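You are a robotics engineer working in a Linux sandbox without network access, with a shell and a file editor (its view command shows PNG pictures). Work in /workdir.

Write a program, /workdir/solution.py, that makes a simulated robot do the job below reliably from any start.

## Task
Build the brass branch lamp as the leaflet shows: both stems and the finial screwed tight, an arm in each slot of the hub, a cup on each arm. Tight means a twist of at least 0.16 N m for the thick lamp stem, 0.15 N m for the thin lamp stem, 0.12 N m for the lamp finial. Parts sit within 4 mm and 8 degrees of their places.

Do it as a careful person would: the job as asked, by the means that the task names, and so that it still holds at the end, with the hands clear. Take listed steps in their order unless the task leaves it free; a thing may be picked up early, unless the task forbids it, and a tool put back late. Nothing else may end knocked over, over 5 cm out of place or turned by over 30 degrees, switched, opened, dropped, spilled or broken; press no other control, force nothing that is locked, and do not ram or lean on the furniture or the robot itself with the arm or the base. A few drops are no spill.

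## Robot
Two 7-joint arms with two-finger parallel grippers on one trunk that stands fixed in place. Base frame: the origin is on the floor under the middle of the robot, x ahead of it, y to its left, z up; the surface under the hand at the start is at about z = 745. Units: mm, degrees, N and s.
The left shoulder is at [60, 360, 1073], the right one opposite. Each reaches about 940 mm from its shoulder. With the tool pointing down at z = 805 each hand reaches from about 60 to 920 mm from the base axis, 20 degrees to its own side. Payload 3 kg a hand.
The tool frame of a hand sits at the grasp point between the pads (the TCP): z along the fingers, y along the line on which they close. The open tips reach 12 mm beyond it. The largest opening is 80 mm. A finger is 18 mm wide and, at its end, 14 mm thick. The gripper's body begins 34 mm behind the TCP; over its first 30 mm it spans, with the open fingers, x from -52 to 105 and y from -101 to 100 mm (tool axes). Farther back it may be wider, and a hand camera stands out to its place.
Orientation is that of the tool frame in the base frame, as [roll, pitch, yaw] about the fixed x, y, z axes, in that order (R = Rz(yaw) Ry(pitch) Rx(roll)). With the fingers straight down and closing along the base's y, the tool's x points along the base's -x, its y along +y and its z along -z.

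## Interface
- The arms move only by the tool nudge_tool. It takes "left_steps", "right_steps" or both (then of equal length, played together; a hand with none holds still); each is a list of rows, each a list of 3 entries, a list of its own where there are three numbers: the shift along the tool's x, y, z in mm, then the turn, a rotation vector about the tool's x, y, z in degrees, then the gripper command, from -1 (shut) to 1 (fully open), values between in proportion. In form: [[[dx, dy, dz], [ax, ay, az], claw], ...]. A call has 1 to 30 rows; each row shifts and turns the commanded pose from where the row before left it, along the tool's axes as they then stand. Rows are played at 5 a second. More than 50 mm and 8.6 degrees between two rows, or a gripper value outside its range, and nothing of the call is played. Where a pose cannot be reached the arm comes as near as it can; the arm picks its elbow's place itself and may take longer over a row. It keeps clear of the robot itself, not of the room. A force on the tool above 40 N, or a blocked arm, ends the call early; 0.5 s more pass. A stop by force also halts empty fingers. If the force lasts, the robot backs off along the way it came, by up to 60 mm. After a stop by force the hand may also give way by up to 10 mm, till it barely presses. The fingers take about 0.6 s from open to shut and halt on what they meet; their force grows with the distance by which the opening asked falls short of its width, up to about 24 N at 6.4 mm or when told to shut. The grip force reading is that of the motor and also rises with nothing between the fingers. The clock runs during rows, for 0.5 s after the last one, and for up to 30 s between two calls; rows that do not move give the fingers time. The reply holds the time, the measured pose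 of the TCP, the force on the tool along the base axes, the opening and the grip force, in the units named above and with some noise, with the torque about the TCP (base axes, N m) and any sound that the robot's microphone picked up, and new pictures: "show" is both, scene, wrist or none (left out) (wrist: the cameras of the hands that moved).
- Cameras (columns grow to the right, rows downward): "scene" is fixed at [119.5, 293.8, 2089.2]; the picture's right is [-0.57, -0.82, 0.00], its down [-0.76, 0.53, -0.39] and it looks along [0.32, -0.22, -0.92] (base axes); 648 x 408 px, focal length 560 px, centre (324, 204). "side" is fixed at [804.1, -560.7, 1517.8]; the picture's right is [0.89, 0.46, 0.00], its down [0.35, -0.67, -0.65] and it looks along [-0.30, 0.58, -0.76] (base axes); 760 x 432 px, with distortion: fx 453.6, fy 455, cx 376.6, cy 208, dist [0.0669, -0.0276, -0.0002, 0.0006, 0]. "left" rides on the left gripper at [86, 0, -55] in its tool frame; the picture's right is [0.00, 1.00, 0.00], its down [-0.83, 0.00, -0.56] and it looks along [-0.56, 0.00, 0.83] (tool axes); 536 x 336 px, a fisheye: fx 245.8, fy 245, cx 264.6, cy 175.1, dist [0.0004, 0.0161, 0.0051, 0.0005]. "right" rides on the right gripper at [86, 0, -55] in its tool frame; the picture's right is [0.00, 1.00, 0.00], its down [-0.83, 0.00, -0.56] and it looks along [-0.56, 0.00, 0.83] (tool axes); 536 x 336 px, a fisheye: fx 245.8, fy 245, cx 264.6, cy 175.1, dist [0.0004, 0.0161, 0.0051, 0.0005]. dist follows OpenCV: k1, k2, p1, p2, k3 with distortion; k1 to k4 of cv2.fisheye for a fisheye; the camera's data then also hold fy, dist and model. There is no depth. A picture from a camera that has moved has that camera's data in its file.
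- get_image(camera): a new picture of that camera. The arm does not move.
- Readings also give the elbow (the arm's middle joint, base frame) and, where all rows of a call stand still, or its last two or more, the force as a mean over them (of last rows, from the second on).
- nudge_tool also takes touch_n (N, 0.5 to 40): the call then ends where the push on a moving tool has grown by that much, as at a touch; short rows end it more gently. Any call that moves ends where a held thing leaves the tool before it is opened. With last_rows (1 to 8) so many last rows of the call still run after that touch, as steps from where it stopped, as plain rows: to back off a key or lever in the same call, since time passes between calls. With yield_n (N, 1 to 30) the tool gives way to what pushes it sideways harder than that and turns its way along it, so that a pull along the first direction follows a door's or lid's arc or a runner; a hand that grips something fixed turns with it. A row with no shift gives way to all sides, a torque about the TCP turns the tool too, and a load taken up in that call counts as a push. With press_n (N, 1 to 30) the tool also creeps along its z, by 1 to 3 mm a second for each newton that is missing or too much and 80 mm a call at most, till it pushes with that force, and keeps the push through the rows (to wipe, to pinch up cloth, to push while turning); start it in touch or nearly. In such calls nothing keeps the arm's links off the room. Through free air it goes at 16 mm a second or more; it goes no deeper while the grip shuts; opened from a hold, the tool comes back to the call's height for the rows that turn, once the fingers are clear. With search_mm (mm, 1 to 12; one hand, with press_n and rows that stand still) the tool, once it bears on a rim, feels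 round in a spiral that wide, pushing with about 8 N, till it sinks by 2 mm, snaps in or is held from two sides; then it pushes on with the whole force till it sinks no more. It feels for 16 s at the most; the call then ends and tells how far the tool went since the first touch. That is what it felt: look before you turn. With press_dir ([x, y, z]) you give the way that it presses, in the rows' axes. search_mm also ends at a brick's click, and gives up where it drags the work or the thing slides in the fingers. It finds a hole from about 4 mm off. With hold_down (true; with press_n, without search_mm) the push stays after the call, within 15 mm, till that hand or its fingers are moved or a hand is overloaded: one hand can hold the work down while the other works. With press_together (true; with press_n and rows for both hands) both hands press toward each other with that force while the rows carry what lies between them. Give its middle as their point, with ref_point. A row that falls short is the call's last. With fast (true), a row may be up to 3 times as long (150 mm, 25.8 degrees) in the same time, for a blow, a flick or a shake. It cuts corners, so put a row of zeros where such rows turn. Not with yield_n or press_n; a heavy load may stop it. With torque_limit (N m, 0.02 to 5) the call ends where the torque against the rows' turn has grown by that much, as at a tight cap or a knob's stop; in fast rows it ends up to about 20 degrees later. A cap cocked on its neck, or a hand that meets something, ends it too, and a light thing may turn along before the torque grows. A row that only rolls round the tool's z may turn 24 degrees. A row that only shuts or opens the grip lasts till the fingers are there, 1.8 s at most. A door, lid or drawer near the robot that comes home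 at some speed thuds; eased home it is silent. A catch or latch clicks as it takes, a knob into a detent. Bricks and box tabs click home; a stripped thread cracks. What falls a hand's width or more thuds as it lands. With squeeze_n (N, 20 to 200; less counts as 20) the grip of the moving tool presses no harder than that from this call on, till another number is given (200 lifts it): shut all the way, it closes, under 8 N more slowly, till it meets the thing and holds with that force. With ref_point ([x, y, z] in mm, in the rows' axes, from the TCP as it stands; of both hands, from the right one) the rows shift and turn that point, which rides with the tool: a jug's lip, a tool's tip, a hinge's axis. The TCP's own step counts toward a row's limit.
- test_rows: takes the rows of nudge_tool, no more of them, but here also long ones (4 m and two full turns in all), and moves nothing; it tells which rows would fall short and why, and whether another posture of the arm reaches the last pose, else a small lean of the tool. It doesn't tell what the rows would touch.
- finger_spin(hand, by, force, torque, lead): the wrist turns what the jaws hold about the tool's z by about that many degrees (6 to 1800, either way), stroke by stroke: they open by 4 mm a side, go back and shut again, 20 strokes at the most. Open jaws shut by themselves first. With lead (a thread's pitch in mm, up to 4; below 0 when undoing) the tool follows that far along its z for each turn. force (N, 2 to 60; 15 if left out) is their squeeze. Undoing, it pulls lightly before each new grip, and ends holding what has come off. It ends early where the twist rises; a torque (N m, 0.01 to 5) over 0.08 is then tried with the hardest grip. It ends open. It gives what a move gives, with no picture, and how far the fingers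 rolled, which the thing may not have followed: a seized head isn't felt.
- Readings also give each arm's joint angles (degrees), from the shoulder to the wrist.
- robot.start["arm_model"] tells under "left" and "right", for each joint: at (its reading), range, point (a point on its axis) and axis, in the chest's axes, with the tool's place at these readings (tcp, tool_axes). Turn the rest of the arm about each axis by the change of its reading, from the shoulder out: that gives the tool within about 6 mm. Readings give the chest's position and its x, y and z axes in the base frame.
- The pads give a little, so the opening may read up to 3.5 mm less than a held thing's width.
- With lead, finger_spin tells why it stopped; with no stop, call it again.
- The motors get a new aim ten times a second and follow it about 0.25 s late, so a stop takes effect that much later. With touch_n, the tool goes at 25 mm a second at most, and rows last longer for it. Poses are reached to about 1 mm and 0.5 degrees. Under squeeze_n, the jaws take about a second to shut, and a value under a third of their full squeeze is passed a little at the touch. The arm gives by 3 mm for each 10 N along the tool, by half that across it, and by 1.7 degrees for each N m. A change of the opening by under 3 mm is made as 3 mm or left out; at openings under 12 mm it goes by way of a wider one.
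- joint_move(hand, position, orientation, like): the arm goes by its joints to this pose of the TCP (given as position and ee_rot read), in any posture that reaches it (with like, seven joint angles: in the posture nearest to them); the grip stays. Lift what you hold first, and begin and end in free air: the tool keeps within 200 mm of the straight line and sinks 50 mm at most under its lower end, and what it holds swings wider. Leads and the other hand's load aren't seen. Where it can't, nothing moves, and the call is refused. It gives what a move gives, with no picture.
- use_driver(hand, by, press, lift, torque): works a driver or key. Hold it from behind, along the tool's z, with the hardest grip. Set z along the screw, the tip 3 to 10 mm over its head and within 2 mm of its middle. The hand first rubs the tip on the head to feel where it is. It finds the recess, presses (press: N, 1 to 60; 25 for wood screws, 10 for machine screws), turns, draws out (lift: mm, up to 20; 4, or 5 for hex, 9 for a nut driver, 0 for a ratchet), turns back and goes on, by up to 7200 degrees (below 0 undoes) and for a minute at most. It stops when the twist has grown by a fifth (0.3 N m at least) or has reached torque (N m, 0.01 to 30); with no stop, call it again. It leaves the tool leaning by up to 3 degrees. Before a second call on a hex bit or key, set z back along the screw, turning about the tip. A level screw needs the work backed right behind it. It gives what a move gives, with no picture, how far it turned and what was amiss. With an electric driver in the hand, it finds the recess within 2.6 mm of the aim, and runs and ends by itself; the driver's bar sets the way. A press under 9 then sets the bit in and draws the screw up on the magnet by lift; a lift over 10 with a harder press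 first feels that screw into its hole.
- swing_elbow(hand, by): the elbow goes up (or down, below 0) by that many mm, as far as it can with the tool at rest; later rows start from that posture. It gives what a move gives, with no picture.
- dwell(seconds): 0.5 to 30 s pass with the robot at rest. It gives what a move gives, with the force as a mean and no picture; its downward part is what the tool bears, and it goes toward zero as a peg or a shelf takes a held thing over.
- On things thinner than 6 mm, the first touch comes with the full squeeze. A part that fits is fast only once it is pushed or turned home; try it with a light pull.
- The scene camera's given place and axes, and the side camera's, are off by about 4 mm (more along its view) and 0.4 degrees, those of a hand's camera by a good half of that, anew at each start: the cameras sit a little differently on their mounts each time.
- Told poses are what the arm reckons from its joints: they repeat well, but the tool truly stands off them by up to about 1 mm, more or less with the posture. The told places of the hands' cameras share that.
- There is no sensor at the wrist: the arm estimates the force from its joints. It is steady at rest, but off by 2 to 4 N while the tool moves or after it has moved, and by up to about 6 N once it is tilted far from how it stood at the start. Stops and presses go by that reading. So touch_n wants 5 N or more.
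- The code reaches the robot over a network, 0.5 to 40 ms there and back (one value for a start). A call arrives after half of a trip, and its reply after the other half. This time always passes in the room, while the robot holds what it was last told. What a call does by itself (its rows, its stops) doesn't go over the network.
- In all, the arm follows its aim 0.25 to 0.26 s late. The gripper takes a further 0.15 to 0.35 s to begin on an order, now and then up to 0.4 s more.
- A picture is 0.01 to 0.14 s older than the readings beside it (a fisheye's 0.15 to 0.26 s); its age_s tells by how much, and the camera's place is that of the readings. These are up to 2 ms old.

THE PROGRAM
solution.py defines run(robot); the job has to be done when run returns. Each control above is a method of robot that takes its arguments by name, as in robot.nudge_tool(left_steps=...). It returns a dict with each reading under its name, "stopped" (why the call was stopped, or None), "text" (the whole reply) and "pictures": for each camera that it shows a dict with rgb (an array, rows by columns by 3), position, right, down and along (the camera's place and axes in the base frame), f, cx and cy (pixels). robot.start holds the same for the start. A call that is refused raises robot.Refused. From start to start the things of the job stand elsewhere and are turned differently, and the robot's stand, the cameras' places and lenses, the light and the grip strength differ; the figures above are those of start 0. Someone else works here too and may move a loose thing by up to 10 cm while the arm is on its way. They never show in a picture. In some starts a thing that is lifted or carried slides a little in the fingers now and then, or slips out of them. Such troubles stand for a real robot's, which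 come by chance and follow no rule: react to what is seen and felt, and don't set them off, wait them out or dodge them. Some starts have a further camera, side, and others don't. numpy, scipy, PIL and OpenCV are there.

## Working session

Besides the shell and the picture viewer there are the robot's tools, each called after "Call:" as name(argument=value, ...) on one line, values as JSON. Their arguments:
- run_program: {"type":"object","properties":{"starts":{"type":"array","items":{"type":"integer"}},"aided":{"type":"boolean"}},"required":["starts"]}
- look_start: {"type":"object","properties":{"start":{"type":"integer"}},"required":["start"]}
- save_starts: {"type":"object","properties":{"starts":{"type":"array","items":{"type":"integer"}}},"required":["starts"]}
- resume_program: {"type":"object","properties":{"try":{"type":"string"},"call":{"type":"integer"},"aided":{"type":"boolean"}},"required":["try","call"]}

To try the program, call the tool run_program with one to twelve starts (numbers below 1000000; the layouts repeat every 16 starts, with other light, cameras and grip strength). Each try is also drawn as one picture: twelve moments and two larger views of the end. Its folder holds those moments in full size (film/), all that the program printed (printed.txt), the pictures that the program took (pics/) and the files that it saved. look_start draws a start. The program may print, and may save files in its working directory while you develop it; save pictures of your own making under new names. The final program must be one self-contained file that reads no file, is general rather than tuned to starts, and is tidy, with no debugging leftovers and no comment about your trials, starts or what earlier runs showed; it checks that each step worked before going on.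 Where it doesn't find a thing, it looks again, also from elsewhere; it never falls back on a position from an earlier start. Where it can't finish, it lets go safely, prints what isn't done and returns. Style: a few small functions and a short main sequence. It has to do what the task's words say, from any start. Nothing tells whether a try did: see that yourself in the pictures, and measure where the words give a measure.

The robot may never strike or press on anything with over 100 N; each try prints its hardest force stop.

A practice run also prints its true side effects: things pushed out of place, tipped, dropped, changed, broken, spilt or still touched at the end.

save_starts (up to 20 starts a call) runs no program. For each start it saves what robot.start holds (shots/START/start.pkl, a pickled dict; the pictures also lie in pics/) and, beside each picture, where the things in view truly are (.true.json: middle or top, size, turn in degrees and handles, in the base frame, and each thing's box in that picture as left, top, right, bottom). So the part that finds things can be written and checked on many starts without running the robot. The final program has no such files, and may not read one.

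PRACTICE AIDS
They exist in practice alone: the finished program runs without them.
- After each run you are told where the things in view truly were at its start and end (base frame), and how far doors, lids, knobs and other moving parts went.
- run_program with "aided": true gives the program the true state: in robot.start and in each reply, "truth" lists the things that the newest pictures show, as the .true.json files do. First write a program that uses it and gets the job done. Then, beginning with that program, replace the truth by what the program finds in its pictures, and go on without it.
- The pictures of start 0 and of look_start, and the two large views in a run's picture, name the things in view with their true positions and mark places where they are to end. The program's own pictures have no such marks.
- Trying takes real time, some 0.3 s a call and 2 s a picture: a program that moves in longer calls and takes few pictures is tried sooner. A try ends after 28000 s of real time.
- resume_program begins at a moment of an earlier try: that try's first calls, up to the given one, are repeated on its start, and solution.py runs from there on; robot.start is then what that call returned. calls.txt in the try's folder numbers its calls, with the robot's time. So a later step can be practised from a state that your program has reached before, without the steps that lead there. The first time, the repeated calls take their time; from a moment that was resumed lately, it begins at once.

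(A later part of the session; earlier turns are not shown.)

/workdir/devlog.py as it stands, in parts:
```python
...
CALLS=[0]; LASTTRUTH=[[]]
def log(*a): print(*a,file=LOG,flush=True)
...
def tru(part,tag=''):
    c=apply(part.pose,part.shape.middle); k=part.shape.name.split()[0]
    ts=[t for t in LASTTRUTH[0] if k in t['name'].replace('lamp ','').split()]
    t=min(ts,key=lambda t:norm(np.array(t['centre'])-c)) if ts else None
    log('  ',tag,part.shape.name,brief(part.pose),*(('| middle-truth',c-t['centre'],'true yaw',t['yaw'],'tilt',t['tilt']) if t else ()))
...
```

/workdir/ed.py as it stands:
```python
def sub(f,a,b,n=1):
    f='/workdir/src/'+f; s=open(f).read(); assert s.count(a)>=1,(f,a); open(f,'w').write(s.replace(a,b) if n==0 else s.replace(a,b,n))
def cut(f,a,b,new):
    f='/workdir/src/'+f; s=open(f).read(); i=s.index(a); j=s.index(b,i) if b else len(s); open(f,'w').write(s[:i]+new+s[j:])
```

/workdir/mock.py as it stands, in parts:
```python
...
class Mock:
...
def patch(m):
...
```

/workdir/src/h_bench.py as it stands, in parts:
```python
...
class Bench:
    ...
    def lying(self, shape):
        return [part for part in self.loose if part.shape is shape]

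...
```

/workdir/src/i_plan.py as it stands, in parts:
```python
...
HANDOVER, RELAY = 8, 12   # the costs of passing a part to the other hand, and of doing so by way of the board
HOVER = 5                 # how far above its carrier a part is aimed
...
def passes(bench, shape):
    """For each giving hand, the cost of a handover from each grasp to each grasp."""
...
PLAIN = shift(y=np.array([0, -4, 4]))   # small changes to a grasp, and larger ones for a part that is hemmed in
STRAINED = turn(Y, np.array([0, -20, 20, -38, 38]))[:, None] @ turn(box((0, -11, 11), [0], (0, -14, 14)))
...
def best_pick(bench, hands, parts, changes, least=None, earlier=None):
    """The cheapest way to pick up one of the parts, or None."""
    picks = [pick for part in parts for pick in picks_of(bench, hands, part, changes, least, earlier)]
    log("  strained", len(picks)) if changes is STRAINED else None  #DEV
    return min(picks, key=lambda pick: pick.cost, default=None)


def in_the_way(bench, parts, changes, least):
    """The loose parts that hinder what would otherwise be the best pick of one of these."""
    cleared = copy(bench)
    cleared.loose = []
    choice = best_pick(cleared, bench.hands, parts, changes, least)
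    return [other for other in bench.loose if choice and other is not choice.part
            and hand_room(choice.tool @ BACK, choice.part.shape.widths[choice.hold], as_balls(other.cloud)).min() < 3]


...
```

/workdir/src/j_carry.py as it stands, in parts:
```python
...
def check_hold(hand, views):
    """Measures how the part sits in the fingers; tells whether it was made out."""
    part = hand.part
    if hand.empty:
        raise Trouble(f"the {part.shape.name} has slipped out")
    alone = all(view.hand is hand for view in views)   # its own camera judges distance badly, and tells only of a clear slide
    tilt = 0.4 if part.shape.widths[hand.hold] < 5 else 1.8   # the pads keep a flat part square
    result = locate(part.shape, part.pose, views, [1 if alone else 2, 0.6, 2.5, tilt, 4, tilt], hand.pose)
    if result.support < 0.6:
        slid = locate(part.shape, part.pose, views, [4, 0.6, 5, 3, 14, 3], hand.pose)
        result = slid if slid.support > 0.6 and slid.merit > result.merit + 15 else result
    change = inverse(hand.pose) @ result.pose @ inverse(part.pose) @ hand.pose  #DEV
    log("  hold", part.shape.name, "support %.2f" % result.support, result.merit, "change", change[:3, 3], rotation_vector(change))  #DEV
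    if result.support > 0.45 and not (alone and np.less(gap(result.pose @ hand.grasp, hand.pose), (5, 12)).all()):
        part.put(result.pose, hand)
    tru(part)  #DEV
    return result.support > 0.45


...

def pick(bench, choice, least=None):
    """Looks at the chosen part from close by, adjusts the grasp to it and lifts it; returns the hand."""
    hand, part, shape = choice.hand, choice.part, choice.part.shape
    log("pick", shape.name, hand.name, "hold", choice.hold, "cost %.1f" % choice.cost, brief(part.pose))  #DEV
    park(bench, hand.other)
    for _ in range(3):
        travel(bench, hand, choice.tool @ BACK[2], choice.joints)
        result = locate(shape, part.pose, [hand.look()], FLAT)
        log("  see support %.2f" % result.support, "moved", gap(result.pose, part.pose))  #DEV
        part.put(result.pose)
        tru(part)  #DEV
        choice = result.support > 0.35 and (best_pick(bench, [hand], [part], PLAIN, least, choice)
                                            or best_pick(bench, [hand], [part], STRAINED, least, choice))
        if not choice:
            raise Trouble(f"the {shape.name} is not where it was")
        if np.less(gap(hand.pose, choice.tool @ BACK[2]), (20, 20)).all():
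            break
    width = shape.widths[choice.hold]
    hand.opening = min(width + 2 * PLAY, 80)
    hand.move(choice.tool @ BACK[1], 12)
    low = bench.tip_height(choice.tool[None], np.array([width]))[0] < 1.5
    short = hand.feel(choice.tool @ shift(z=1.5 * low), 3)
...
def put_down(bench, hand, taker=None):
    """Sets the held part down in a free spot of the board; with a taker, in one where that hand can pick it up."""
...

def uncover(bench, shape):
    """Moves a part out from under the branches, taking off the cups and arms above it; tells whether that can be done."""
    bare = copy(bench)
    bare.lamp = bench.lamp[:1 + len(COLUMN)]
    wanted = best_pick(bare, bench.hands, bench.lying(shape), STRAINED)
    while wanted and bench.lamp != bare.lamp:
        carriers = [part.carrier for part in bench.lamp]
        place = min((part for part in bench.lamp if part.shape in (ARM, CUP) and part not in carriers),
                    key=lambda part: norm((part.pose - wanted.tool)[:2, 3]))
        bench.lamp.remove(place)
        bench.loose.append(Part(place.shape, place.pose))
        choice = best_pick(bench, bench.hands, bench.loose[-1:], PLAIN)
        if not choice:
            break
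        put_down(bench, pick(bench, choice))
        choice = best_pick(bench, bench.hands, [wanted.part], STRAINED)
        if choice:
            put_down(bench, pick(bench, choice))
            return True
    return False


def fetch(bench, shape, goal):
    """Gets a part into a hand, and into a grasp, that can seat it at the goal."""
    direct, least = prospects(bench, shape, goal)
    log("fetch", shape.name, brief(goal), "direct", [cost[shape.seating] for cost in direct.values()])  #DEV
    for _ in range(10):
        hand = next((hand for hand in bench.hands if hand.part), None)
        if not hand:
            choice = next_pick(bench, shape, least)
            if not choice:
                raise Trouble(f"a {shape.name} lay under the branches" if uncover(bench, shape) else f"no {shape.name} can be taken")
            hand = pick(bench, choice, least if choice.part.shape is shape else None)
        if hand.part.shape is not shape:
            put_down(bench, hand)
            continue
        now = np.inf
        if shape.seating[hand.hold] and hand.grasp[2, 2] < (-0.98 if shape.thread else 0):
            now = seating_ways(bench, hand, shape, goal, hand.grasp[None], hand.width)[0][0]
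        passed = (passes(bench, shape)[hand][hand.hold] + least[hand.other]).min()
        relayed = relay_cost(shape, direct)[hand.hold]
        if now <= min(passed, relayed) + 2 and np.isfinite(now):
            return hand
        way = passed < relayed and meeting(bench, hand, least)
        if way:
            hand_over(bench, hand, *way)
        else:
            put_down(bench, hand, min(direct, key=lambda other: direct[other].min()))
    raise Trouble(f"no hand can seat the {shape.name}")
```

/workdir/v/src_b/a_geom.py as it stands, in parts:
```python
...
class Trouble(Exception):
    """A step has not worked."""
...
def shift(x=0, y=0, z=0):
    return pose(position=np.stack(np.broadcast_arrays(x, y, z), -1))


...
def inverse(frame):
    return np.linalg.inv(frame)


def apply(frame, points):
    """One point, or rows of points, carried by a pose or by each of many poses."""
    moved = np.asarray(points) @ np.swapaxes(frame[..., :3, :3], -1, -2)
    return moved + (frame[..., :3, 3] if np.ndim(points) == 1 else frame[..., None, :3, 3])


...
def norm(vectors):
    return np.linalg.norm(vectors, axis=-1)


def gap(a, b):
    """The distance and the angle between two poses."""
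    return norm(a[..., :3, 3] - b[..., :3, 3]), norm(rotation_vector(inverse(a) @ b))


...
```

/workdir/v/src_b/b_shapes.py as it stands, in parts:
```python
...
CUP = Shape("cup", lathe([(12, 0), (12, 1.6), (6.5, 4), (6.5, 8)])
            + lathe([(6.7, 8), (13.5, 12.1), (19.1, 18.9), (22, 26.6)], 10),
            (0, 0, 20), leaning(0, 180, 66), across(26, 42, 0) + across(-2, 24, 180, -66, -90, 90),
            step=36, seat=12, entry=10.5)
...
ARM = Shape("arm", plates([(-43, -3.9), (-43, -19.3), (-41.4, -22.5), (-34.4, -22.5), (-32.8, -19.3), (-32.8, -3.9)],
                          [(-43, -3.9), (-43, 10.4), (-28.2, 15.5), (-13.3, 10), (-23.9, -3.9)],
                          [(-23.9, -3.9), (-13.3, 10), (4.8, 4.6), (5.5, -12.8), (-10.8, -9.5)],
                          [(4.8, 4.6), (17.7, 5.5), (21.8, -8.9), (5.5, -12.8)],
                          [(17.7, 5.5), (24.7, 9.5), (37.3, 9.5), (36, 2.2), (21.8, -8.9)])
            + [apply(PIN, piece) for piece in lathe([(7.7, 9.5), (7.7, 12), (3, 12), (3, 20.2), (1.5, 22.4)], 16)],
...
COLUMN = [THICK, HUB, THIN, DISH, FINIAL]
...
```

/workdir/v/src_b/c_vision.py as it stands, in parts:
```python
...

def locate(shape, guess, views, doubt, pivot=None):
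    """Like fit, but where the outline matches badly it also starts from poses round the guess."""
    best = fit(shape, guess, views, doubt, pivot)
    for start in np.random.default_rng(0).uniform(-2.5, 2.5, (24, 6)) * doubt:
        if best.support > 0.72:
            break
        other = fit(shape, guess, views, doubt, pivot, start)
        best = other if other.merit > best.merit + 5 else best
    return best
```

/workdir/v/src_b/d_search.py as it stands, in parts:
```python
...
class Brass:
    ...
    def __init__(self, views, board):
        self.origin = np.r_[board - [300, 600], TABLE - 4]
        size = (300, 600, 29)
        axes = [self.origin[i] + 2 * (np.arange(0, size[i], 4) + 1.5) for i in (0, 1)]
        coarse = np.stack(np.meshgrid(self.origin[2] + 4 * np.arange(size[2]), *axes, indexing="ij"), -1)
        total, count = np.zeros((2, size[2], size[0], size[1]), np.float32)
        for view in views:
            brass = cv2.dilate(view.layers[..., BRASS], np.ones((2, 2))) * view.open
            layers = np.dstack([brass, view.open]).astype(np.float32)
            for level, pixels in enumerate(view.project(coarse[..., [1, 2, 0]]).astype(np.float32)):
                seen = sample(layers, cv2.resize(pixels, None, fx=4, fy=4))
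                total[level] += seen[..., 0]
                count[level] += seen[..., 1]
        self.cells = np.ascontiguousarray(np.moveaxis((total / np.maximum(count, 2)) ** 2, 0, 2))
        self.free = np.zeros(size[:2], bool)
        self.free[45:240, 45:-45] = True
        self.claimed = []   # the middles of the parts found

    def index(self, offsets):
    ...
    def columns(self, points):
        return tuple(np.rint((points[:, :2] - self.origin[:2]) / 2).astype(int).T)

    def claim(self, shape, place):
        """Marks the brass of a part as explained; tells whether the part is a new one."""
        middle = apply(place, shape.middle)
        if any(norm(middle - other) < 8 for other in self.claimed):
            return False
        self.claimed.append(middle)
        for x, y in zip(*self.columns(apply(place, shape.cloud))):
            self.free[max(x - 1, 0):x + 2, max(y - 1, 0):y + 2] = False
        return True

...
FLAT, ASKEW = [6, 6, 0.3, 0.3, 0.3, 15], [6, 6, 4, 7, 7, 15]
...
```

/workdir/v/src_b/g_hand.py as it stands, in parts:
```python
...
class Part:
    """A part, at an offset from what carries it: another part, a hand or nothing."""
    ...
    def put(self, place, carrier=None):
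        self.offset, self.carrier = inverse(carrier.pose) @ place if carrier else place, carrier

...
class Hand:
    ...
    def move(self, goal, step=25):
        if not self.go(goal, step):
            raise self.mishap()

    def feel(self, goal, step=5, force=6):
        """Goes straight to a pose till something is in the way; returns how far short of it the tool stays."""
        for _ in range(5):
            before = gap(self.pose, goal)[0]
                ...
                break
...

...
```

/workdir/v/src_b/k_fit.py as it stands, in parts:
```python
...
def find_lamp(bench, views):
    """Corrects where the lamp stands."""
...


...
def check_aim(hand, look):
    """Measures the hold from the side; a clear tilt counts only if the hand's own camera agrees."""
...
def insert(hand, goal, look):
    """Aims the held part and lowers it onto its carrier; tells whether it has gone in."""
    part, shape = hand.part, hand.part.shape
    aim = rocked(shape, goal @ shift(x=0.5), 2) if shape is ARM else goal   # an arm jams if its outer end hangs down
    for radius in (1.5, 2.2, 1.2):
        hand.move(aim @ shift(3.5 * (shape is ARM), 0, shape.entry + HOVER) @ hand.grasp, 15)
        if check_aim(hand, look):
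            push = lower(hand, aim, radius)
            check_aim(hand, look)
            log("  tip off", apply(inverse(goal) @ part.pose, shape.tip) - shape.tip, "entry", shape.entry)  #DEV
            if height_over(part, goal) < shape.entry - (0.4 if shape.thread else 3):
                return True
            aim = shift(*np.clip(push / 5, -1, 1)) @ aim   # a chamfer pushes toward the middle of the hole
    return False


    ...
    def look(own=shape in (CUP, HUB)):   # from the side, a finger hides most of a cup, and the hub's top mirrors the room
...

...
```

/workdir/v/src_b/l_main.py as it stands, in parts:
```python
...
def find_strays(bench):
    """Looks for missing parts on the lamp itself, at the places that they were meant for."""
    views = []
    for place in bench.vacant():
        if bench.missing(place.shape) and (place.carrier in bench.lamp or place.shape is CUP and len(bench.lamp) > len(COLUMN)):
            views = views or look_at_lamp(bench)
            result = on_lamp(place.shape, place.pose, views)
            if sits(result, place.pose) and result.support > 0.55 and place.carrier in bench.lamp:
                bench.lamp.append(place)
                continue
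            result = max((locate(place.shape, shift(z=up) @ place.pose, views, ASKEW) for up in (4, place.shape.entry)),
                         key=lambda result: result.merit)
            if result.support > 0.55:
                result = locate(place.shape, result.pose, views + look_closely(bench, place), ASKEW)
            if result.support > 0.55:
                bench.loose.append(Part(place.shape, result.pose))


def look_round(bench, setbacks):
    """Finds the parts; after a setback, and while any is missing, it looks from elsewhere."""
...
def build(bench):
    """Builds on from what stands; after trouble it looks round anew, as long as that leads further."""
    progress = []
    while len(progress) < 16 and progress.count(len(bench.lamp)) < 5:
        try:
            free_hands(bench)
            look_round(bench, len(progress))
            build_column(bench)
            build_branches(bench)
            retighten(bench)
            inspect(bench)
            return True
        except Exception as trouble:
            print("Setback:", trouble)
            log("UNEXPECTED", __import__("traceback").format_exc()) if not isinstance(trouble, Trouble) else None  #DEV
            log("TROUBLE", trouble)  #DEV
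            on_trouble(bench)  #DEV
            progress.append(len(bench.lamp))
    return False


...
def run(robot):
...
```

```bash
cd /workdir; cat t9.py t14.py t22.py; sed -n 1,200p mock.py; cat devlog.py x_wrap.py x_few.py
```

```text
from dev import *
import re
def rv(run,n,cams,w,other=None):
    f=glob.glob(f'runs/{run}/pics/{n:03d}_*.png')[0][:-4]; k=f.split('_')[-1]
    d=json.load(open(f+'.json')); d['rgb']=cv2.imread(f+'.png')[:,:,::-1].copy()
    T=pose(np.transpose([d[k] for k in ("right","down","along")]),d["position"])@inverse(MOUNT)
    return View(d,cams[k],[(T,hand_boxes(w))]+([(other[0],hand_boxes(other[1]))] if other else [])),T
def tool(p,e): return pose(Rotation.from_euler('xyz',e,degrees=True).as_matrix(),p)
def cams_of(f):
    st=pickle.load(open(f,'rb')); c={'left':Cam(),'right':Cam()}; c['left'].camera_error,c['right'].camera_error=st['cams']; return c,st
def picfile(run,n):
    return [f for f in sorted(glob.glob(f'runs/{run}/pics/*.png'),key=lambda f:int(os.path.basename(f).split('_')[0])) if not os.path.basename(f).startswith('000')][n-1]
def pv(run,n,cams,w,other=None):
    return rv(run,int(os.path.basename(picfile(run,n)).split('_')[0]),cams,w,other)
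"""re-run survey offline on saved runs; prints supports and errors"""
from t9 import *
def resurvey(run):
    st=pickle.load(open(sorted(glob.glob(f'runs/{run}/state*.pkl'))[0],'rb')); n=int(run.split('start')[1])
    cams={'left':Cam(),'right':Cam()}
    fs=sorted(glob.glob(f'runs/{run}/pics/0*_*.png')); fs=[f for f in fs if not f.split('/')[-1].startswith('000')][:12]
    vs=[loadview(f[:-4],cams[f.split('_')[-1][:-4]]) for f in fs]
    views=vs[:4]+vs[6:10]
    calibrate(vs,landmarks(Brass(views,st['board'])))
    brass=Brass(views,st['board']); out=[]; sup=[]; err=[]; rej=[]
    for shape,count in KIT.items():
        search.log.clear()
        tries=[([BOARD,BOARD-4,BOARD+20],shift(*st['board'],BOARD)@IN_RACK) if shape is ARM else ([BOARD],),([TABLE],)]
        for o in tries:
            r=search(brass,views,shape,count,*o) if count else []
            count-=len(r); out+=[(shape.name,T) for T in r]
        for l in search.log:
            ok=any(l[1] is T for _,T in out); s=fit(shape,l[1],views,FLAT).support
            (sup if ok else rej).append(s)
            if ok:
                c=apply(l[1],shape.middle); t=tmatch(n,shape.name,c); err.append(norm(c-t['centre']) if t and norm(c-t['centre'])<25 else 0)
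    print(run,len(out),'support min %.2f mean %.2f'%(min(sup),np.mean(sup)),'rejected max %.2f'%max(rej,default=0),'err median %.2f'%np.median(err),np.sort(err)[-3:],flush=True)
    return st['board'],out
if __name__=='__main__':
    res={}
    for r in sys.argv[1:]:
        res[int(r.split('start')[1])%16]=resurvey(r)
    pickle.dump(res,open('v/res_%s.pkl'%os.environ.get('TAG','x'),'wb'))
"""mock: the last cup (or arm) ends under the branches"""
import mock,sys,dev,traceback
from mock import *
for seed in map(int,sys.argv[1:]):
    rg=np.random.default_rng(seed); m=Mock(seed); patch(m); dev.CALLS[0]=0; t=time.time(); dev.log('=========== seed',seed); done=[]
    shape,count=(ARM,10) if seed%4==3 else (CUP,15)
    def checkpoint(b):
        if len(b.lamp)==count and not done:
            done.append(1); p=[p for p in m.parts if p.shape is shape and p.T[2,3]<800][0]; tree=cKDTree(np.vstack([q.cloud for q in b.lamp]))
            while True:
                r,a,k=rg.uniform(78,100),rg.uniform(0,360),rg.integers(3) if shape is CUP else 2
                T=turn(Z,rg.uniform(0,360))@shape.rests[k]; c=apply(T,shape.middle)
                T=shift(*(apply(b.lamp[0].pose@turn(Z,a),r*X)[:2]-c[:2]),BOARD-apply(T,shape.cloud)[:,2].min())@T
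                if tree.query(apply(T,shape.cloud))[0].min()>2: break
            p.T=T; print('--- seed',seed,shape.name,'r %.0f a %.0f rest %d'%(r,a,k),flush=True)
    dev.checkpoint=checkpoint
    try: dev.run(m)
    except Exception: traceback.print_exc(file=sys.stdout)
    print('  sim %.0f cpu %.0f'%(m.t,time.time()-t),{h[:3]:h[3] for h in sorted(m.hits,key=lambda h:-np.min(h[3]))},flush=True)
"""kinematic mock: vision replaced by truth + noise"""
import sys,os
os.environ['LOGNAME_']=os.environ.get('MLOG','/workdir/v/mock.log')
import dev
from dev import *
dev.time=type('T',(),{'sleep':staticmethod(lambda s:None),'time':staticmethod(time.time)})
rng=np.random.default_rng(0)
SH={s.name:s for s in KIT}
class TP:
    def __init__(s,shape,T): s.shape=shape; s.T=T; s.by={}; s.fixed=False
def layout(n):
    res=pickle.load(open('/workdir/v/res.pkl','rb')); n%=16
    tr=truth(n); bd=[(671,79),(671,79),(671,129),(571,79),(571,79),(571,79),(621,29),(671,79),(621,29),(671,-21),(571,29),(671,29),(571,129),(621,129),(571,79),(621,29)][n]
    if n in res: parts=[TP(SH[k],T) for k,T in res[n][1]]
    else:
        parts=[TP(FOOT,shift(bd[0]+20,bd[1],BOARD))]
        ref=[(k,T) for r in res.values() for k,T in r[1]]
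        for t in tr:
            ks=[s for s in KIT if s.name.split()[0] in t['name'].replace('lamp ','').split() and s is not FOOT]
            if not ks: continue
            sh=ks[0]
            if t['tilt']<5 and sh is not ARM: T=turn(Z,t['yaw'])
            elif sh is ARM: T=turn(Z,t['yaw'])@(ARM.rests[0] if t['tilt']<5 else ARM.rests[1] if t['tilt']<20 else ARM.rests[2+len(parts)%2])
            else: T=turn(Z,t['yaw'])@sh.rests[1]
            c=apply(T,sh.middle); T=shift(*(np.array(t['centre'])-c))@T
            if not(sh is ARM and t['tilt']<5): T=shift(z=BOARD-apply(T,sh.cloud)[:,2].min())@T
            parts.append(TP(sh,T))
    return np.array(bd,float),parts
class Mock:
    class Refused(Exception): pass
    def __init__(s,n):
        s.start=pickle.load(open(f'/workdir/shots/{n%16}/start.pkl','rb')); s.board,s.parts=layout(n)
        s.ch={k:Chain(s.start,k) for k in('left','right')}; s.q={k:c.at.copy() for k,c in s.ch.items()}
        s.aim={k:s.T(k) for k in s.ch}; s.w={k:80. for k in s.ch}; s.t=0; s.hits=[]; s.n=0; s.pics=0; s.hook=None
    def T(s,k): return s.ch[k].forward(s.q[k][None])[0][0]
    def reply(s,stopped=None,**x):
        r=dict(t=s.t,stopped=stopped,text='',pictures={}); s.n+=1
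        for k in s.ch:
            T=s.T(k); r.update({k+'_position':T[:3,3].tolist(),k+'_ee_rot':Rotation.from_matrix(T[:3,:3]).as_euler('xyz',degrees=True).round(2).tolist(),k+'_joint angles':s.q[k].tolist(),k+'_grip_width':s.w[k],k+'_force':[0,0,0],k+'_wrist_torque':[0,0,0],k+'_grasp_force':0})
        r.update(x)
        if s.hook: s.hook(s)
        return r
    def track(s,k,G):
        c=s.ch[k]; q=s.q[k]
        for i in range(4):
            T,p,a=(x[0] for x in c.forward(q[None])); e=np.r_[(G-T)[:3,3]/300,np.radians(rotation_vector(G@inverse(T)))]
            J=np.hstack([np.cross(a,T[:3,3]-p)/300,a]).T
            q=q+np.degrees(J.T@np.linalg.solve(J@J.T+1e-4*np.eye(6),e))
            rg=np.array(s.start['arm_model'][k]['range']); q=np.clip(q,rg[:,0],rg[:,1])
        s.setq(k,q)
    def setq(s,k,q):
        s.q[k]=q; T=s.T(k)
        for p in s.parts:
            if k in p.by and not p.fixed: p.T=T@p.by[k]
            elif k in p.by and p.shape is THICK:
                d=(T@p.by[k]-p.T)[:3,3]*[1,1,0]
                if norm(d)>3:
                    for o in s.parts:
                        if o.fixed or o.shape is FOOT: o.T=shift(*d)@o.T
        o='left' if k=='right' else 'right'
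        things=[(p.shape.name,as_balls(apply(p.T,p.shape.cloud[::2]))) for p in s.parts if k not in p.by and norm(p.T[:3,3]-T[:3,3])<380]
        things+=[('fixed',np.vstack([BLOCKS,LEAFLET])+[*s.board,BOARD,0]),('other',np.vstack([s.ch[o].links(s.q[o][None])[0][:-2],hand_balls(s.T(o),s.w[o])[::2]]))]
        allb=np.vstack([b for _,b in things]); L=s.ch[k].links(q[None])
        if hand_room(T[None],s.w[k],allb,0)[0]<-0.8 or ball_room(L,allb[::3])[0]<0:
            for n,b in things:
                r=min(hand_room(T[None],s.w[k],b,0)[0],ball_room(L,b)[0])
                if r<-0.8 and not(n=='dish' and r>-1.5): s.hits.append((s.n+1,k[0],n,round(float(r),1)))
        z=apply(T,np.vstack([BODY_CORNERS,finger_points(s.w[k],FINGER_CORNERS)]))[:,2].min()
        if z<TABLE-2: s.hits.append((s.n+1,k[0],'floor',round(z-BOARD,1)))
    def claw(s,k,w):
        T=s.T(k)
        for p in s.parts:
            if k in p.by and w>s.w[k]:
                del p.by[k]
        if w<s.w[k]:
            for p in s.parts:
                l=apply(inverse(T)@p.T,p.shape.cloud[norm(p.shape.cloud[:,:2])<(9.5 if p.shape is DISH and s.w[k]<50 else 999)]); l=l[(abs(l[:,0])<9)&(l[:,2]<12)&(l[:,2]>-7)&(abs(l[:,1])<s.w[k]/2+1)]
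                if len(l)>2 and np.ptp(l[:,1])>w:
                    if not p.fixed and not p.by and p.T[2,3]<800:
                        rs=turn(box(range(-15,16,1),[0],range(-18,19,1)).astype(float)); ws=np.ptp(apply(rs,l)[...,1],axis=1)+gap(rs,np.eye(4))[1]*(.03 if p.shape in (ARM,THICK,THIN) else .3)
                        c=shift(*l.mean(0)); r=c@rs[ws.argmin()]@inverse(c); l=apply(r,l); r=shift(y=-(l[:,1].max()+l[:,1].min())/2)@r; p.T=T@r@inverse(T)@p.T
                    w=np.ptp(l[:,1]); p.by[k]=inverse(T)@p.T
        s.w[k]=w
    def nudge_tool(s,left_steps=None,right_steps=None,fast=False,touch_n=None,**x):
        k='left' if left_steps else 'right'; rows=left_steps or right_steps; assert 0<len(rows)<=30
        for d,a,g in rows:
            roll=abs(a[0])+abs(a[1])<.01
            assert norm(d)<=(150 if fast else 50) and norm(a)<=(25.8 if fast else 24 if roll else 8.6) and -1<=g<=1,(d,a,g)
            w=(g+1)*40
            if abs(w-s.w[k])>.1 and not(w<s.w[k] and any(k in p.by for p in s.parts)): s.claw(k,w); s.t+=.6*(norm(d)==0)
            s.aim[k]=s.aim[k]@shift(*d)@turn(np.array(a,float)); s.t+=max(.2,norm(d)/25 if touch_n else 0)
            if norm(d)+norm(a)>0: s.track(k,s.aim[k])
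        s.t+=.5; g=gap(s.T(k),s.aim[k])
        if g[0]>2 or g[1]>2: s.hits.append((s.n+1,k[0],'short',np.round(g,1)))
        r=s.reply()
        return r
    def joint_move(s,hand,position,orientation,like):
        G=pose(Rotation.from_euler('xyz',orientation,degrees=True).as_matrix(),position); q0=s.q[hand]; q=np.array(like)
        g=gap(s.ch[hand].forward(q[None])[0][0],G); assert g[0]<60 and g[1]<30,g
        q=s.ch[hand].solve(G[None],q)[0][0]
        s.t+=.7+max(abs(q-q0).max()/42,norm(G[:3,3]-s.T(hand)[:3,3])/250)
        for qq in np.linspace(q0,q,3+int(abs(q-q0).max()/6))[1:]: s.setq(hand,qq)
        s.track(hand,G); s.aim[hand]=G
        return s.reply()
    def get_image(s,camera): s.t+=.3; s.pics+=1; return s.reply(pictures={camera:None})
    def finger_spin(s,hand,**k):
        s.t+=120; T=s.T(hand); p=min(s.parts,key=lambda p:norm(apply(p.T,p.shape.grasps[0][:3,3])-T[:3,3]))
        if p.fixed: return s.reply(text='twist rose to the torque',**{'fingers rolled':100})
        p.fixed=True
        d=shift(z=-p.shape.thread+.5); p.T=d@p.T; s.aim[hand]=d@T; s.track(hand,s.aim[hand]); return s.reply(text='twist rose to the torque',**{'fingers rolled':1100})
    def dwell(s,seconds): s.t+=seconds+.5; return s.reply()
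def patch(m):
    dev.View=lambda p,h,*a:type('V',(),dict(told=np.eye(4),frame=np.eye(4),hand=h))(); dev.find_board=lambda v:m.board; dev.landmarks=lambda b:[]; dev.calibrate=lambda *a:np.zeros((3,6)); dev.Brass=lambda *a:None
    def mounted(p): return p.fixed or p.T[2,3]>800
    dev.search=lambda brass,views,shape,count,*a:[p.T for p in m.parts if p.shape is shape and not p.by and not mounted(p)][:count]
    def fit(shape,guess,views,doubt,pivot=None,*a,**k):
        if getattr(shape,'dark',0): return Fit(guess,.9,50-gap(guess,[p for p in m.parts if p.shape is HUB][0].T)[1]%72)
        sh=shape if isinstance(shape,Shape) else FOOT
        p=min((p for p in m.parts if p.shape is sh),key=lambda p:norm(apply(p.T-guess,sh.middle)))
        if norm(apply(p.T-guess,sh.middle))>15: return Fit(guess,.1,0)
        T=p.T
        if sh is FOOT: T=pose(guess[:3,:3],T[:3,3])
        elif sh is not ARM:
            d=inverse(T)@guess; T=T@turn(Z,np.degrees(np.arctan2(d[1,0],d[0,0])))
        return Fit(T,.9,50)
    dev.fit=dev.locate=fit
if __name__=='__main__':
    for n in map(int,sys.argv[1:]):
        m=Mock(n); patch(m); dev.CALLS[0]=0; dev.log('=========== start',n); t=time.time()
        print('--- start',n,m.board); dev.run(m)
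        hits={}
        for h in m.hits: hits[h[:3]]=h[3] if h[2]=='short' else min(hits.get(h[:3],0),h[3])
        print('   sim %.0f s, calls %d, pics %d, real %.0f s'%(m.t,m.n,m.pics,time.time()-t),hits)
np.set_printoptions(precision=1,suppress=True,linewidth=190)
import sys; LOG=sys.stdout if globals().get('LOGNAME')=='/dev/stdout' else open(globals().get('LOGNAME','log.txt'),'w')
CALLS=[0]; LASTTRUTH=[[]]
def log(*a): print(*a,file=LOG,flush=True)
def brief(T):
    return '%s yaw %.1f tilt %.1f'%(np.round(T[:3,3],1),np.degrees(np.arctan2(T[1,0],T[0,0])),np.degrees(np.arccos(np.clip(T[2,2],-1,1))))
def log_reply(h,r):
    if r is h.robot.start: return
    CALLS[0]+=1
    if r.get('truth'): LASTTRUTH[0]=r['truth']
    extra=[l for l in r['text'].split('\n') if not l.startswith(('left_','right_','chest','t:','stopped')) and 'joints allow' not in l and 'picture' not in l and not l.startswith('truth')]
    log('    #%d %s t%.1f'%(CALLS[0],h.name[0],r['t']),h.pose[:3,3],r[h.name+'_ee_rot'],'F',h.force,'M',r[h.name+'_wrist_torque'],'w',h.width,r[h.name+'_grasp_force'],'q',h.joints.round().astype(int),'PIC' if r.get('pictures') else '',(r['stopped'] or '')[:70],' | '.join(extra)[:300])
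NPIC=[0]
def log_picture(h,p):
    CALLS[0]+=1; NPIC[0]+=1
    if p is None: return
    d=inverse(h.pose@MOUNT)@pose(np.transpose([p[x] for x in ("right","down","along")]),p["position"])
    log('    #%d %s PIC %d'%(CALLS[0],h.name[0],NPIC[0]),d[:3,3],np.round(10*rotation_vector(d)))
def tru(part,tag=''):
    c=apply(part.pose,part.shape.middle); k=part.shape.name.split()[0]
    ts=[t for t in LASTTRUTH[0] if k in t['name'].replace('lamp ','').split()]
    t=min(ts,key=lambda t:norm(np.array(t['centre'])-c)) if ts else None
    log('  ',tag,part.shape.name,brief(part.pose),*(('| middle-truth',c-t['centre'],'true yaw',t['yaw'],'tilt',t['tilt']) if t else ()))
def log_bench(b):
    log('board',b.board)
    for p in b.lamp+b.loose: tru(p,'survey')
def checkpoint(b):
    import pickle
    names={id(p):i for i,p in enumerate(b.lamp)}
    st=dict(board=b.board,cams=[h.camera_error for h in b.hands],open=[h.opening for h in b.hands],loose=[(p.shape.name,p.pose) for p in b.loose],lamp=[(p.shape.name,p.offset,names.get(id(p.carrier))) for p in b.lamp],model=b.hands[0].robot.start['arm_model'])
    log('CHECKPOINT call',CALLS[0],'lamp',len(b.lamp),'YAWS',[t['yaw'] for k in ('foot','thick','hub','thin','finial') for t in LASTTRUTH[0] if k in t['name'] and norm(np.array(t['centre'][:2])-b.lamp[0].pose[:2,3])<8])
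    if globals().get('LOGNAME') is None: pickle.dump(st,open('state%d.pkl'%CALLS[0],'wb'))
def on_trouble(b): pass
_run=run
class Spy:
    def __init__(s,r): s.r=r; s.start=r.start; s.Refused=r.Refused
    def __getattr__(s,k):
        f=getattr(s.r,k)
        def g(**a):
            r=f(**a)
            if r.get('truth'):
                LASTTRUTH[0]=r['truth']
            return r
        return g
def run(robot):
    try: _run(Spy(robot))
    except BaseException as e:
        import traceback; log(traceback.format_exc()); print('ENDED',repr(e)[:200])
_N=[0]
def on_trouble(bench):
    _N[0]+=1
    if _N[0]>7: raise SystemExit('too many troubles')
```

```bash
cd /workdir; cp -r src v/src_c; cat > /tmp/e1.py <<'E'
from ed import *
cut('d_search.py','''        middle = apply(place, shape.middle)
        if any(norm''','''            self.free[max(x - 1''','''        columns = self.columns(apply(place, shape.cloud))
        if self.free[columns].mean() < 0.5:
            return False
        for x, y in zip(*columns):
''')
sub('d_search.py','''        self.claimed = []   # the middles of the parts found
''','')
# more starts for a part that may have slid
sub('c_vision.py','def locate(shape, guess, views, doubt, pivot=None):','def locate(shape, guess, views, doubt, pivot=None, starts=24):')
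sub('c_vision.py','(24, 6)','(starts, 6)')
sub('j_carry.py','[4, 0.6, 5, 3, 14, 3], hand.pose)','[4, 0.6, 5, 3, 14, 3], hand.pose, 70)')
# parts on the lamp
sub('j_carry.py','''        result = locate(shape, part.pose, [hand.look()], FLAT)
        log("  see support %.2f" % result.support, "moved", gap(result.pose, part.pose))  #DEV
        part.put(result.pose)
        tru(part)  #DEV
        choice = result.support > 0.35 and (best_pick(bench, [hand], [part], PLAIN, least, choice)
                                            or best_pick(bench, [hand], [part], STRAINED, least, choice))
''','''        choice = sight(bench, part, [hand.look()]) and any_pick(bench, [hand], [part], least, choice)
''')
sub('j_carry.py','''def pick(bench, choice, least=None):''','''def sight(bench, part, views):
    """Corrects where a loose part is; one on the lamp does not stand out from above, and goes by the lamp."""
    if part.carrier:
        find_lamp(bench, views)
        return True
    result = locate(part.shape, part.pose, views, FLAT)
    log("  see support %.2f" % result.support, "moved", gap(result.pose, part.pose))  #DEV
    part.put(result.pose)
    tru(part)  #DEV
    return result.support > 0.35


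def pick(bench, choice, least=None):''')
sub('i_plan.py','''def in_the_way(''','''def any_pick(bench, hands, parts, least=None, earlier=None):
    return best_pick(bench, hands, parts, PLAIN, least, earlier) or best_pick(bench, hands, parts, STRAINED, least, earlier)


def in_the_way(''')
cut('j_carry.py','def uncover(','def fetch(','''def move_aside(bench, part):
    """Moves a loose part to a free spot; tells whether a hand could get at it."""
    choice = any_pick(bench, bench.hands, [part])
    if choice:
        put_down(bench, pick(bench, choice))
    return bool(choice)


def uncover(bench, shape):
    """Moves a part out from under the branches, taking off the cups and arms above it; tells whether that can be done."""
    bare = copy(bench)
    bare.lamp = bench.lamp[:1 + len(COLUMN)]
    wanted = any_pick(bare, bench.hands, [part for part in bench.lying(shape) if not part.carrier])
    while wanted and bench.lamp != bare.lamp:
        carriers = [part.carrier for part in bench.lamp]
        place = min((part for part in bench.lamp if part.shape in (ARM, CUP) and part not in carriers),
                    key=lambda part: norm((part.pose - wanted.tool)[:2, 3]))
        bench.lamp.remove(place)
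        bench.loose.append(copy(place))
        if not move_aside(bench, bench.loose[-1]):
            break
        if move_aside(bench, wanted.part):
            return True
    return False


''')
sub('j_carry.py','''        passed = (passes(bench, shape)[hand][hand.hold] + least[hand.other]).min()
''','''        least[hand][hand.hold] += HANDOVER   # so that the part is not passed to and fro
        passed = (passes(bench, shape)[hand][hand.hold] + least[hand.other]).min()
''')
sub('l_main.py','''                bench.loose.append(Part(place.shape, result.pose))''','''                bench.loose.append(Part(place.shape, inverse(bench.lamp[0].pose) @ result.pose, bench.lamp[0]))''')
sub('l_main.py','''            look_round(bench, len(progress))
''','''            look_round(bench, len(progress))
            for stray in [part for part in bench.loose if part.carrier]:
                move_aside(bench, stray)
''')
sub('k_fit.py','''        hand.move(aim @ shift(3.5 * (shape is ARM), 0, shape.entry + HOVER) @ hand.grasp, 15)
''','''        if hand.feel(aim @ shift(3.5 * (shape is ARM), 0, shape.entry + HOVER) @ hand.grasp, 5, 7) > 3:
            return False
''')
E
PYTHONPATH=. python3 /tmp/e1.py; grep -n "def claim" -A10 src/d_search.py; cat dev.py | head -30; for r in 038_start116 038_start117 038_start118 038_start119 038_start120 038_start121 038_start122 038_start123; do echo $r; done | xargs env TAG=a OMP_NUM_THREADS=1 python3 t14.py > /tmp/a.txt 2>&1 & for r in 038_start124 038_start125 038_start126 038_start127 039_start128 039_start129 039_start130 039_start131; do echo $r; done | xargs env TAG=b OMP_NUM_THREADS=1 python3 t14.py; wait; cat /tmp/a.txt
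```

```text
33:    def claim(self, shape, place):
34-        """Marks the brass of a part as explained; tells whether the part is a new one."""
35-        columns = self.columns(apply(place, shape.cloud))
36-        if self.free[columns].mean() < 0.5:
37-            return False
38-        for x, y in zip(*columns):
39-            self.free[max(x - 1, 0):x + 2, max(y - 1, 0):y + 2] = False
40-        return True
41-
42-    def match(self, shape, attitude, floor):
43-        """Scores and poses of a part that rests in this way, one for each place where it might."""
import glob,json,pickle,sys,os
def source(last='z'):
    return ''.join(open(f).read() for f in sorted(glob.glob('/workdir/src/*.py')) if os.path.basename(f)[0]<=last)
exec(compile(source(os.environ.get('LAST','z')),'<src>','exec'))
LOGNAME=os.environ.get('LOGNAME_','/dev/stdout'); exec(open('/workdir/devlog.py').read())
from tr import truth
from mont import mont
np.set_printoptions(precision=2,suppress=True,linewidth=170)
class Cam:
    def __init__(s,e=None): s.camera_error=np.eye(4) if e is None else changed(np.array(e))
def loadview(f,cam,w=80):
    d=json.load(open(f+'.json')); d['rgb']=cv2.imread(f+'.png')[:,:,::-1].copy()
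    T=pose(np.transpose([d[k] for k in ("right","down","along")]),d["position"])@inverse(MOUNT)
    v=View(d,cam,[(T,hand_boxes(w))]); v.name=f
    return v
def draw(v,items,s=3,roi=None,reach=3):
    im=cv2.resize((255*(np.clip(v.layers[...,2::-1],0,255)/255)**.7*(0.6+0.4*v.open[...,None])).astype('uint8'),None,fx=s,fy=s,interpolation=cv2.INTER_CUBIC)
    for sh,T in items:
        if not measure(v,sh,T,reach)[0].size: continue
        px,n,e,w=measure.last
        for p,nn,ee,ww in zip(px,n,e,w):
            cv2.circle(im,tuple(np.rint((p+.5)*s-.5).astype(int)),1 if s>2 else 0,(255,255,0) if ww>0 and abs(ee)<1.3 else (0,0,255),-1)
    if roi is not None:
        c=np.rint(v.project(np.array(roi[0],float))*s).astype(int); h=roi[1]
        im=np.pad(im,((1000,1000),(1000,1000),(0,0)))[c[1]+1000-h:c[1]+1000+h,c[0]+1000-h:c[0]+1000+h]
    return im
def dataset(s):
    cams={'left':Cam(),'right':Cam()}
    vs={n:[loadview(f[:-4],cams[n]) for f in sorted(glob.glob(f'runs/010_start{s}/pics/0*_{n}.png'))[1:9]] for n in cams}
    b=[float(x) for x in open(f'runs/010_start{s}/printed.txt').readline().split()[-2:]]
038_start124 16 support min 0.75 mean 0.86 rejected max 0.22 err median 0.83 [1.2  1.25 1.28]
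038_start125 16 support min 0.80 mean 0.88 rejected max 0.23 err median 0.82 [1.14 1.48 1.51]
038_start126 16 support min 0.71 mean 0.84 rejected max 0.11 err median 0.73 [0.96 1.02 5.54]
038_start127 16 support min 0.76 mean 0.85 rejected max 0.08 err median 0.91 [1.02 1.06 1.11]
039_start128 16 support min 0.78 mean 0.87 rejected max 0.05 err median 0.51 [0.72 0.73 0.78]
039_start129 16 support min 0.78 mean 0.88 rejected max 0.18 err median 0.89 [1.26 1.35 1.45]
039_start130 16 support min 0.74 mean 0.87 rejected max 0.09 err median 0.65 [0.96 1.12 1.41]
039_start131 16 support min 0.80 mean 0.88 rejected max 0.23 err median 0.99 [1.27 1.38 1.53]
038_start116 16 support min 0.81 mean 0.88 rejected max 0.27 err median 0.88 [1.41 1.42 1.79]
038_start117 16 support min 0.78 mean 0.87 rejected max 0.09 err median 0.78 [1.29 1.52 1.56]
038_start118 16 support min 0.71 mean 0.87 rejected max 0.08 err median 0.87 [1.01 1.06 1.09]
038_start119 16 support min 0.71 mean 0.86 rejected max 0.48 err median 0.79 [1.03 1.38 1.39]
038_start120 16 support min 0.69 mean 0.88 rejected max 0.09 err median 0.66 [ 1.18  1.36 17.74]
038_start121 16 support min 0.72 mean 0.86 rejected max 0.40 err median 0.50 [0.74 0.78 0.99]
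038_start122 16 support min 0.79 mean 0.87 rejected max 0.50 err median 0.79 [1.16 1.19 1.2 ]
038_start123 16 support min 0.77 mean 0.87 rejected max 0.18 err median 0.56 [0.78 0.96 1.38]
```

```bash
cd /workdir; cat > /tmp/e2.py <<'E'
from ed import *
cut('k_fit.py','''    for radius in (1.5, 2.2, 1.2):''','''        if check_aim(hand, look):
            push''','''    hover = shift(3.5 * (shape is ARM), 0, shape.entry + HOVER)
    if hand.feel(aim @ hover @ hand.grasp, 5, 7) > 3:
        return False
    for radius in (1.5, 2.2, 1.2):
''')
sub('k_fit.py','''toward the middle of the hole
    return False''','''toward the middle of the hole
        hand.move(aim @ hover @ hand.grasp, 15)
    return False''')
sub('j_carry.py','''    for _ in range(10):
        hand = next(''','''    if np.isinf(list(direct.values())).all():
        raise Trouble(f"no hand gets to the place of the {shape.name}")
    for _ in range(10):
        hand = next(''')
sub('j_carry.py','[part for part in bench.lying(shape) if not part.carrier]','bench.lying(shape)')
E
PYTHONPATH=. python3 /tmp/e2.py; grep -n "^def insert" -A22 src/k_fit.py
cat > t23.py <<'E'
"""mock: an arm or a cup ends high / askew on the lamp"""
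import mock,sys,dev,traceback
from mock import *
_seat=dev.seat
for seed in map(int,sys.argv[1:]):
    rg=np.random.default_rng(seed); m=Mock(seed); patch(m); dev.CALLS[0]=0; t=time.time(); dev.log('=========== seed',seed); todo={int(rg.integers(6,11)),int(rg.integers(11,16))}
    def seat(b,h,place):
        n=len(b.lamp); _seat(b,h,place)
        if n in todo:
            todo.remove(n); b.lamp.remove(place); p=min(m.parts,key=lambda p:norm((p.T-place.pose)[:3,3])); p.T=shift(z=9)@p.T
            print('--- seed',seed,place.shape.name,n,flush=True); raise Trouble('high')
    dev.seat=seat
    try: dev.run(m)
    except Exception: traceback.print_exc(file=sys.stdout)
    print('  sim %.0f cpu %.0f'%(m.t,time.time()-t),{h[:3]:h[3] for h in sorted(m.hits,key=lambda h:-np.min(h[3]))},flush=True)
E
export OMP_NUM_THREADS=1 OPENBLAS_NUM_THREADS=1; (MLOG=v/m1.log timeout 550 python3 t23.py 0 2 4 6 > v/o1.txt 2>&1 & MLOG=v/m2.log timeout 550 python3 t23.py 9 10 11 13 > v/o2.txt 2>&1; wait); cat v/o1.txt v/o2.txt | cut -c1-220
```

```text
142:def insert(hand, goal, look):
143-    """Aims the held part and lowers it onto its carrier; tells whether it has gone in."""
144-    part, shape = hand.part, hand.part.shape
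145-    aim = rocked(shape, goal @ shift(x=0.5), 2) if shape is ARM else goal   # an arm jams if its outer end hangs down
146-    hover = shift(3.5 * (shape is ARM), 0, shape.entry + HOVER)
147-    if hand.feel(aim @ hover @ hand.grasp, 5, 7) > 3:
148-        return False
149-    for radius in (1.5, 2.2, 1.2):
150-        if check_aim(hand, look):
151-            push = lower(hand, aim, radius)
152-            check_aim(hand, look)
153-            log("  tip off", apply(inverse(goal) @ part.pose, shape.tip) - shape.tip, "entry", shape.entry)  #DEV
154-            if height_over(part, goal) < shape.entry - (0.4 if shape.thread else 3):
155-                return True
156-            aim = shift(*np.clip(push / 5, -1, 1)) @ aim   # a chamfer pushes toward the middle of the hole
157-        hand.move(aim @ hover @ hand.grasp, 15)
158-    return False
159-
160-
161-def press_home(hand, goal):
162-    """Pushes a part that has gone in the rest of the way down, and rocks it where it jams."""
163-    part = hand.part
164-    for _ in range(3 if part.shape is ARM else 1):
--- seed 0 arm 10
Setback: high
--- seed 0 cup 14
Setback: high
Setback: no cup can be taken
Setback: no cup can be taken
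Setback: no cup can be taken
Setback: no cup can be taken
Not done: cup, cup, the last check of threads and seats
  sim 1344 cpu 55 {}
--- seed 2 arm 10
Setback: high
--- seed 2 cup 12
Setback: high
Setback: no cup can be taken
Setback: no cup can be taken
Setback: no cup can be taken
Setback: no cup can be taken
Setback: no cup can be taken
Not done: cup, cup, the last check of threads and seats
  sim 1478 cpu 62 {(651, 'l', 'cup'): -2.2}
--- seed 4 arm 9
Setback: high
Setback: no arm can be taken
Setback: no arm can be taken
Setback: no arm can be taken
Setback: no arm can be taken
Not done: arm, arm, cup, cup, cup, cup, cup, the last check of threads and seats
  sim 1088 cpu 64 {}
--- seed 6 arm 8
Setback: high
Setback: no arm can be taken
Setback: no arm can be taken
Setback: no arm can be taken
Setback: no arm can be taken
Setback: no arm can be taken
Not done: arm, arm, cup, cup, cup, cup, cup, the last check of threads and seats
  sim 1032 cpu 43 {(357, 'l', 'arm'): -1.1, (400, 'l', 'arm'): -2.8}
--- seed 9 arm 8
Setback: high
Setback: no arm can be taken
Setback: no arm can be taken
Setback: no arm can be taken
Setback: no arm can be taken
Setback: no arm can be taken
Not done: arm, arm, cup, cup, cup, cup, cup, the last check of threads and seats
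  sim 1034 cpu 48 {(391, 'l', 'arm'): -2.8}
--- seed 10 arm 9
Setback: high
Setback: no arm can be taken
Setback: no arm can be taken
Setback: no arm can be taken
Setback: no arm can be taken
Not done: arm, arm, cup, cup, cup, cup, cup, the last check of threads and seats
  sim 993 cpu 38 {}
--- seed 11 arm 6
Setback: high
Setback: no arm can be taken
Setback: no arm can be taken
Setback: no arm can be taken
Setback: no arm can be taken
Setback: no arm can be taken
Not done: arm, arm, cup, cup, cup, cup, cup, the last check of threads and seats
  sim 1022 cpu 43 {(277, 'l', 'arm'): -1.6}
--- seed 13 arm 10
Setback: high
--- seed 13 cup 15
Setback: high
The lamp is built.
  sim 1467 cpu 56 {}
```

```bash
cd /workdir; n=$(grep -n "TROUBLE high" v/m1.log | sed -n 5p | cut -d: -f1); sed -n "$n,$((n+140))p" v/m1.log | grep -v "^    #\|travel vias\|survey" | cut -c1-160
```

```text
TROUBLE high
  peek left rating 0.3 cost 1.0 eye [ 445.36  189.05 1042.96] tilt 19
  peek left rating 0.4 cost 1.5 eye [ 483.19  189.05 1061.32] tilt 2
  peek left rating 0.1 cost 0.0 eye [530.89 389.05 985.  ] tilt 2
  peek left rating 0.1 cost 0.0 eye [460.89 389.05 985.  ] tilt 19
  peek right rating 0.3 cost 1.0 eye [ 445.36  -30.95 1042.96] tilt 19
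  peek right rating 0.3 cost 1.5 eye [ 483.19  -30.95 1061.32] tilt 2
  peek right rating 0.1 cost 0.0 eye [ 530.89 -230.95  985.  ] tilt 2
  peek right rating 0.1 cost 0.0 eye [ 460.89 -230.95  985.  ] tilt 19
board [570.89  79.05]
  peek left rating 0.4 cost 0.0 eye [ 508.39  221.94 1008.  ] tilt 14
  peek right rating 0.4 cost 0.0 eye [ 508.39  -63.85 1008.  ] tilt 14
  lamp left support 0.90 50 moved [0.   0.   0.23] to [590.89  79.05]
  slots [(0.9, np.float64(-32.0)), (0.9, np.float64(-24.0)), (0.9, np.float64(-16.0)), (0.9, np.float64(-8.0)), (0.9, np.float64(0.0)), (0.9, np.float64(8.0)), 
    hub [590.9  79.  845.2] yaw -36.0 tilt 0.0
fetch arm [573.   23.9 870.4] yaw -108.0 tilt 0.0 direct [array([inf, inf, inf, inf, inf]), array([3.01, 2.57, 2.23, 2.  , 1.54])]
  strained 0
  strained 614
  strained 0
  strained 0
TROUBLE no arm can be taken
  peek left rating 0.4 cost 0.0 eye [460.89 259.05 985.  ] tilt 19
  peek left rating 0.3 cost 0.0 eye [530.89 259.05 985.  ] tilt 2
  peek left rating 0.1 cost 0.0 eye [530.89 459.05 985.  ] tilt 2
  peek left rating 0.1 cost 0.0 eye [460.89 459.05 985.  ] tilt 19
  peek right rating 0.8 cost 1.0 eye [ 445.36   39.05 1042.96] tilt 19
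  peek right rating 0.4 cost 2.0 eye [ 467.3    39.05 1086.77] tilt 2
  peek right rating 0.1 cost 0.0 eye [ 530.89 -160.95  985.  ] tilt 2
  peek right rating 0.1 cost 0.0 eye [ 460.89 -160.95  985.  ] tilt 19
board [570.89  79.05]
  peek left rating 0.4 cost 0.0 eye [ 508.39  221.94 1008.  ] tilt 14
  peek right rating 0.4 cost 0.0 eye [ 508.39  -63.85 1008.  ] tilt 14
  lamp left support 0.90 50 moved [0.   0.   0.23] to [590.89  79.05]
  slots [(0.9, np.float64(-32.0)), (0.9, np.float64(-24.0)), (0.9, np.float64(-16.0)), (0.9, np.float64(-8.0)), (0.9, np.float64(0.0)), (0.9, np.float64(8.0)), 
    hub [590.9  79.  845.2] yaw -36.0 tilt 0.0
fetch arm [573.   23.9 870.4] yaw -108.0 tilt 0.0 direct [array([inf, inf, inf, inf, inf]), array([3.01, 2.57, 2.23, 2.  , 1.54])]
  strained 0
  strained 614
  strained 0
  strained 0
TROUBLE no arm can be taken
  peek left rating 0.4 cost 0.0 eye [460.89 259.05 985.  ] tilt 19
```

```bash
cd /workdir; sed -i 's/if p.shape is shape and not p.by and not mounted(p)\]\[:count\]/if p.shape is shape and not p.by and not mounted(p) and a[0]!=[TABLE]][:count]/' mock.py
export OMP_NUM_THREADS=1 OPENBLAS_NUM_THREADS=1; (MLOG=v/m1.log timeout 550 python3 t23.py 0 2 4 6 > v/o1.txt 2>&1 & MLOG=v/m2.log timeout 550 python3 t23.py 9 10 11 13 > v/o2.txt 2>&1; wait); cat v/o1.txt v/o2.txt | cut -c1-220
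```

```text
--- seed 0 arm 10
Setback: high
--- seed 0 cup 14
Setback: high
The lamp is built.
  sim 1485 cpu 49 {}
--- seed 2 arm 10
Setback: high
--- seed 2 cup 12
Setback: high
The lamp is built.
  sim 1571 cpu 55 {}
--- seed 4 arm 9
Setback: high
--- seed 4 cup 15
Setback: high
The lamp is built.
  sim 1551 cpu 64 {}
--- seed 6 arm 8
Setback: high
--- seed 6 cup 13
Setback: high
The lamp is built.
  sim 1453 cpu 49 {}
--- seed 9 arm 8
Setback: high
--- seed 9 cup 15
Setback: high
The lamp is built.
  sim 1509 cpu 53 {}
--- seed 10 arm 9
Setback: high
--- seed 10 cup 15
Setback: high
The lamp is built.
  sim 1423 cpu 49 {}
--- seed 11 arm 6
Setback: high
--- seed 11 cup 11
Setback: high
The lamp is built.
  sim 1514 cpu 56 {}
--- seed 13 arm 10
Setback: high
--- seed 13 cup 15
Setback: high
The lamp is built.
  sim 1467 cpu 59 {}
```

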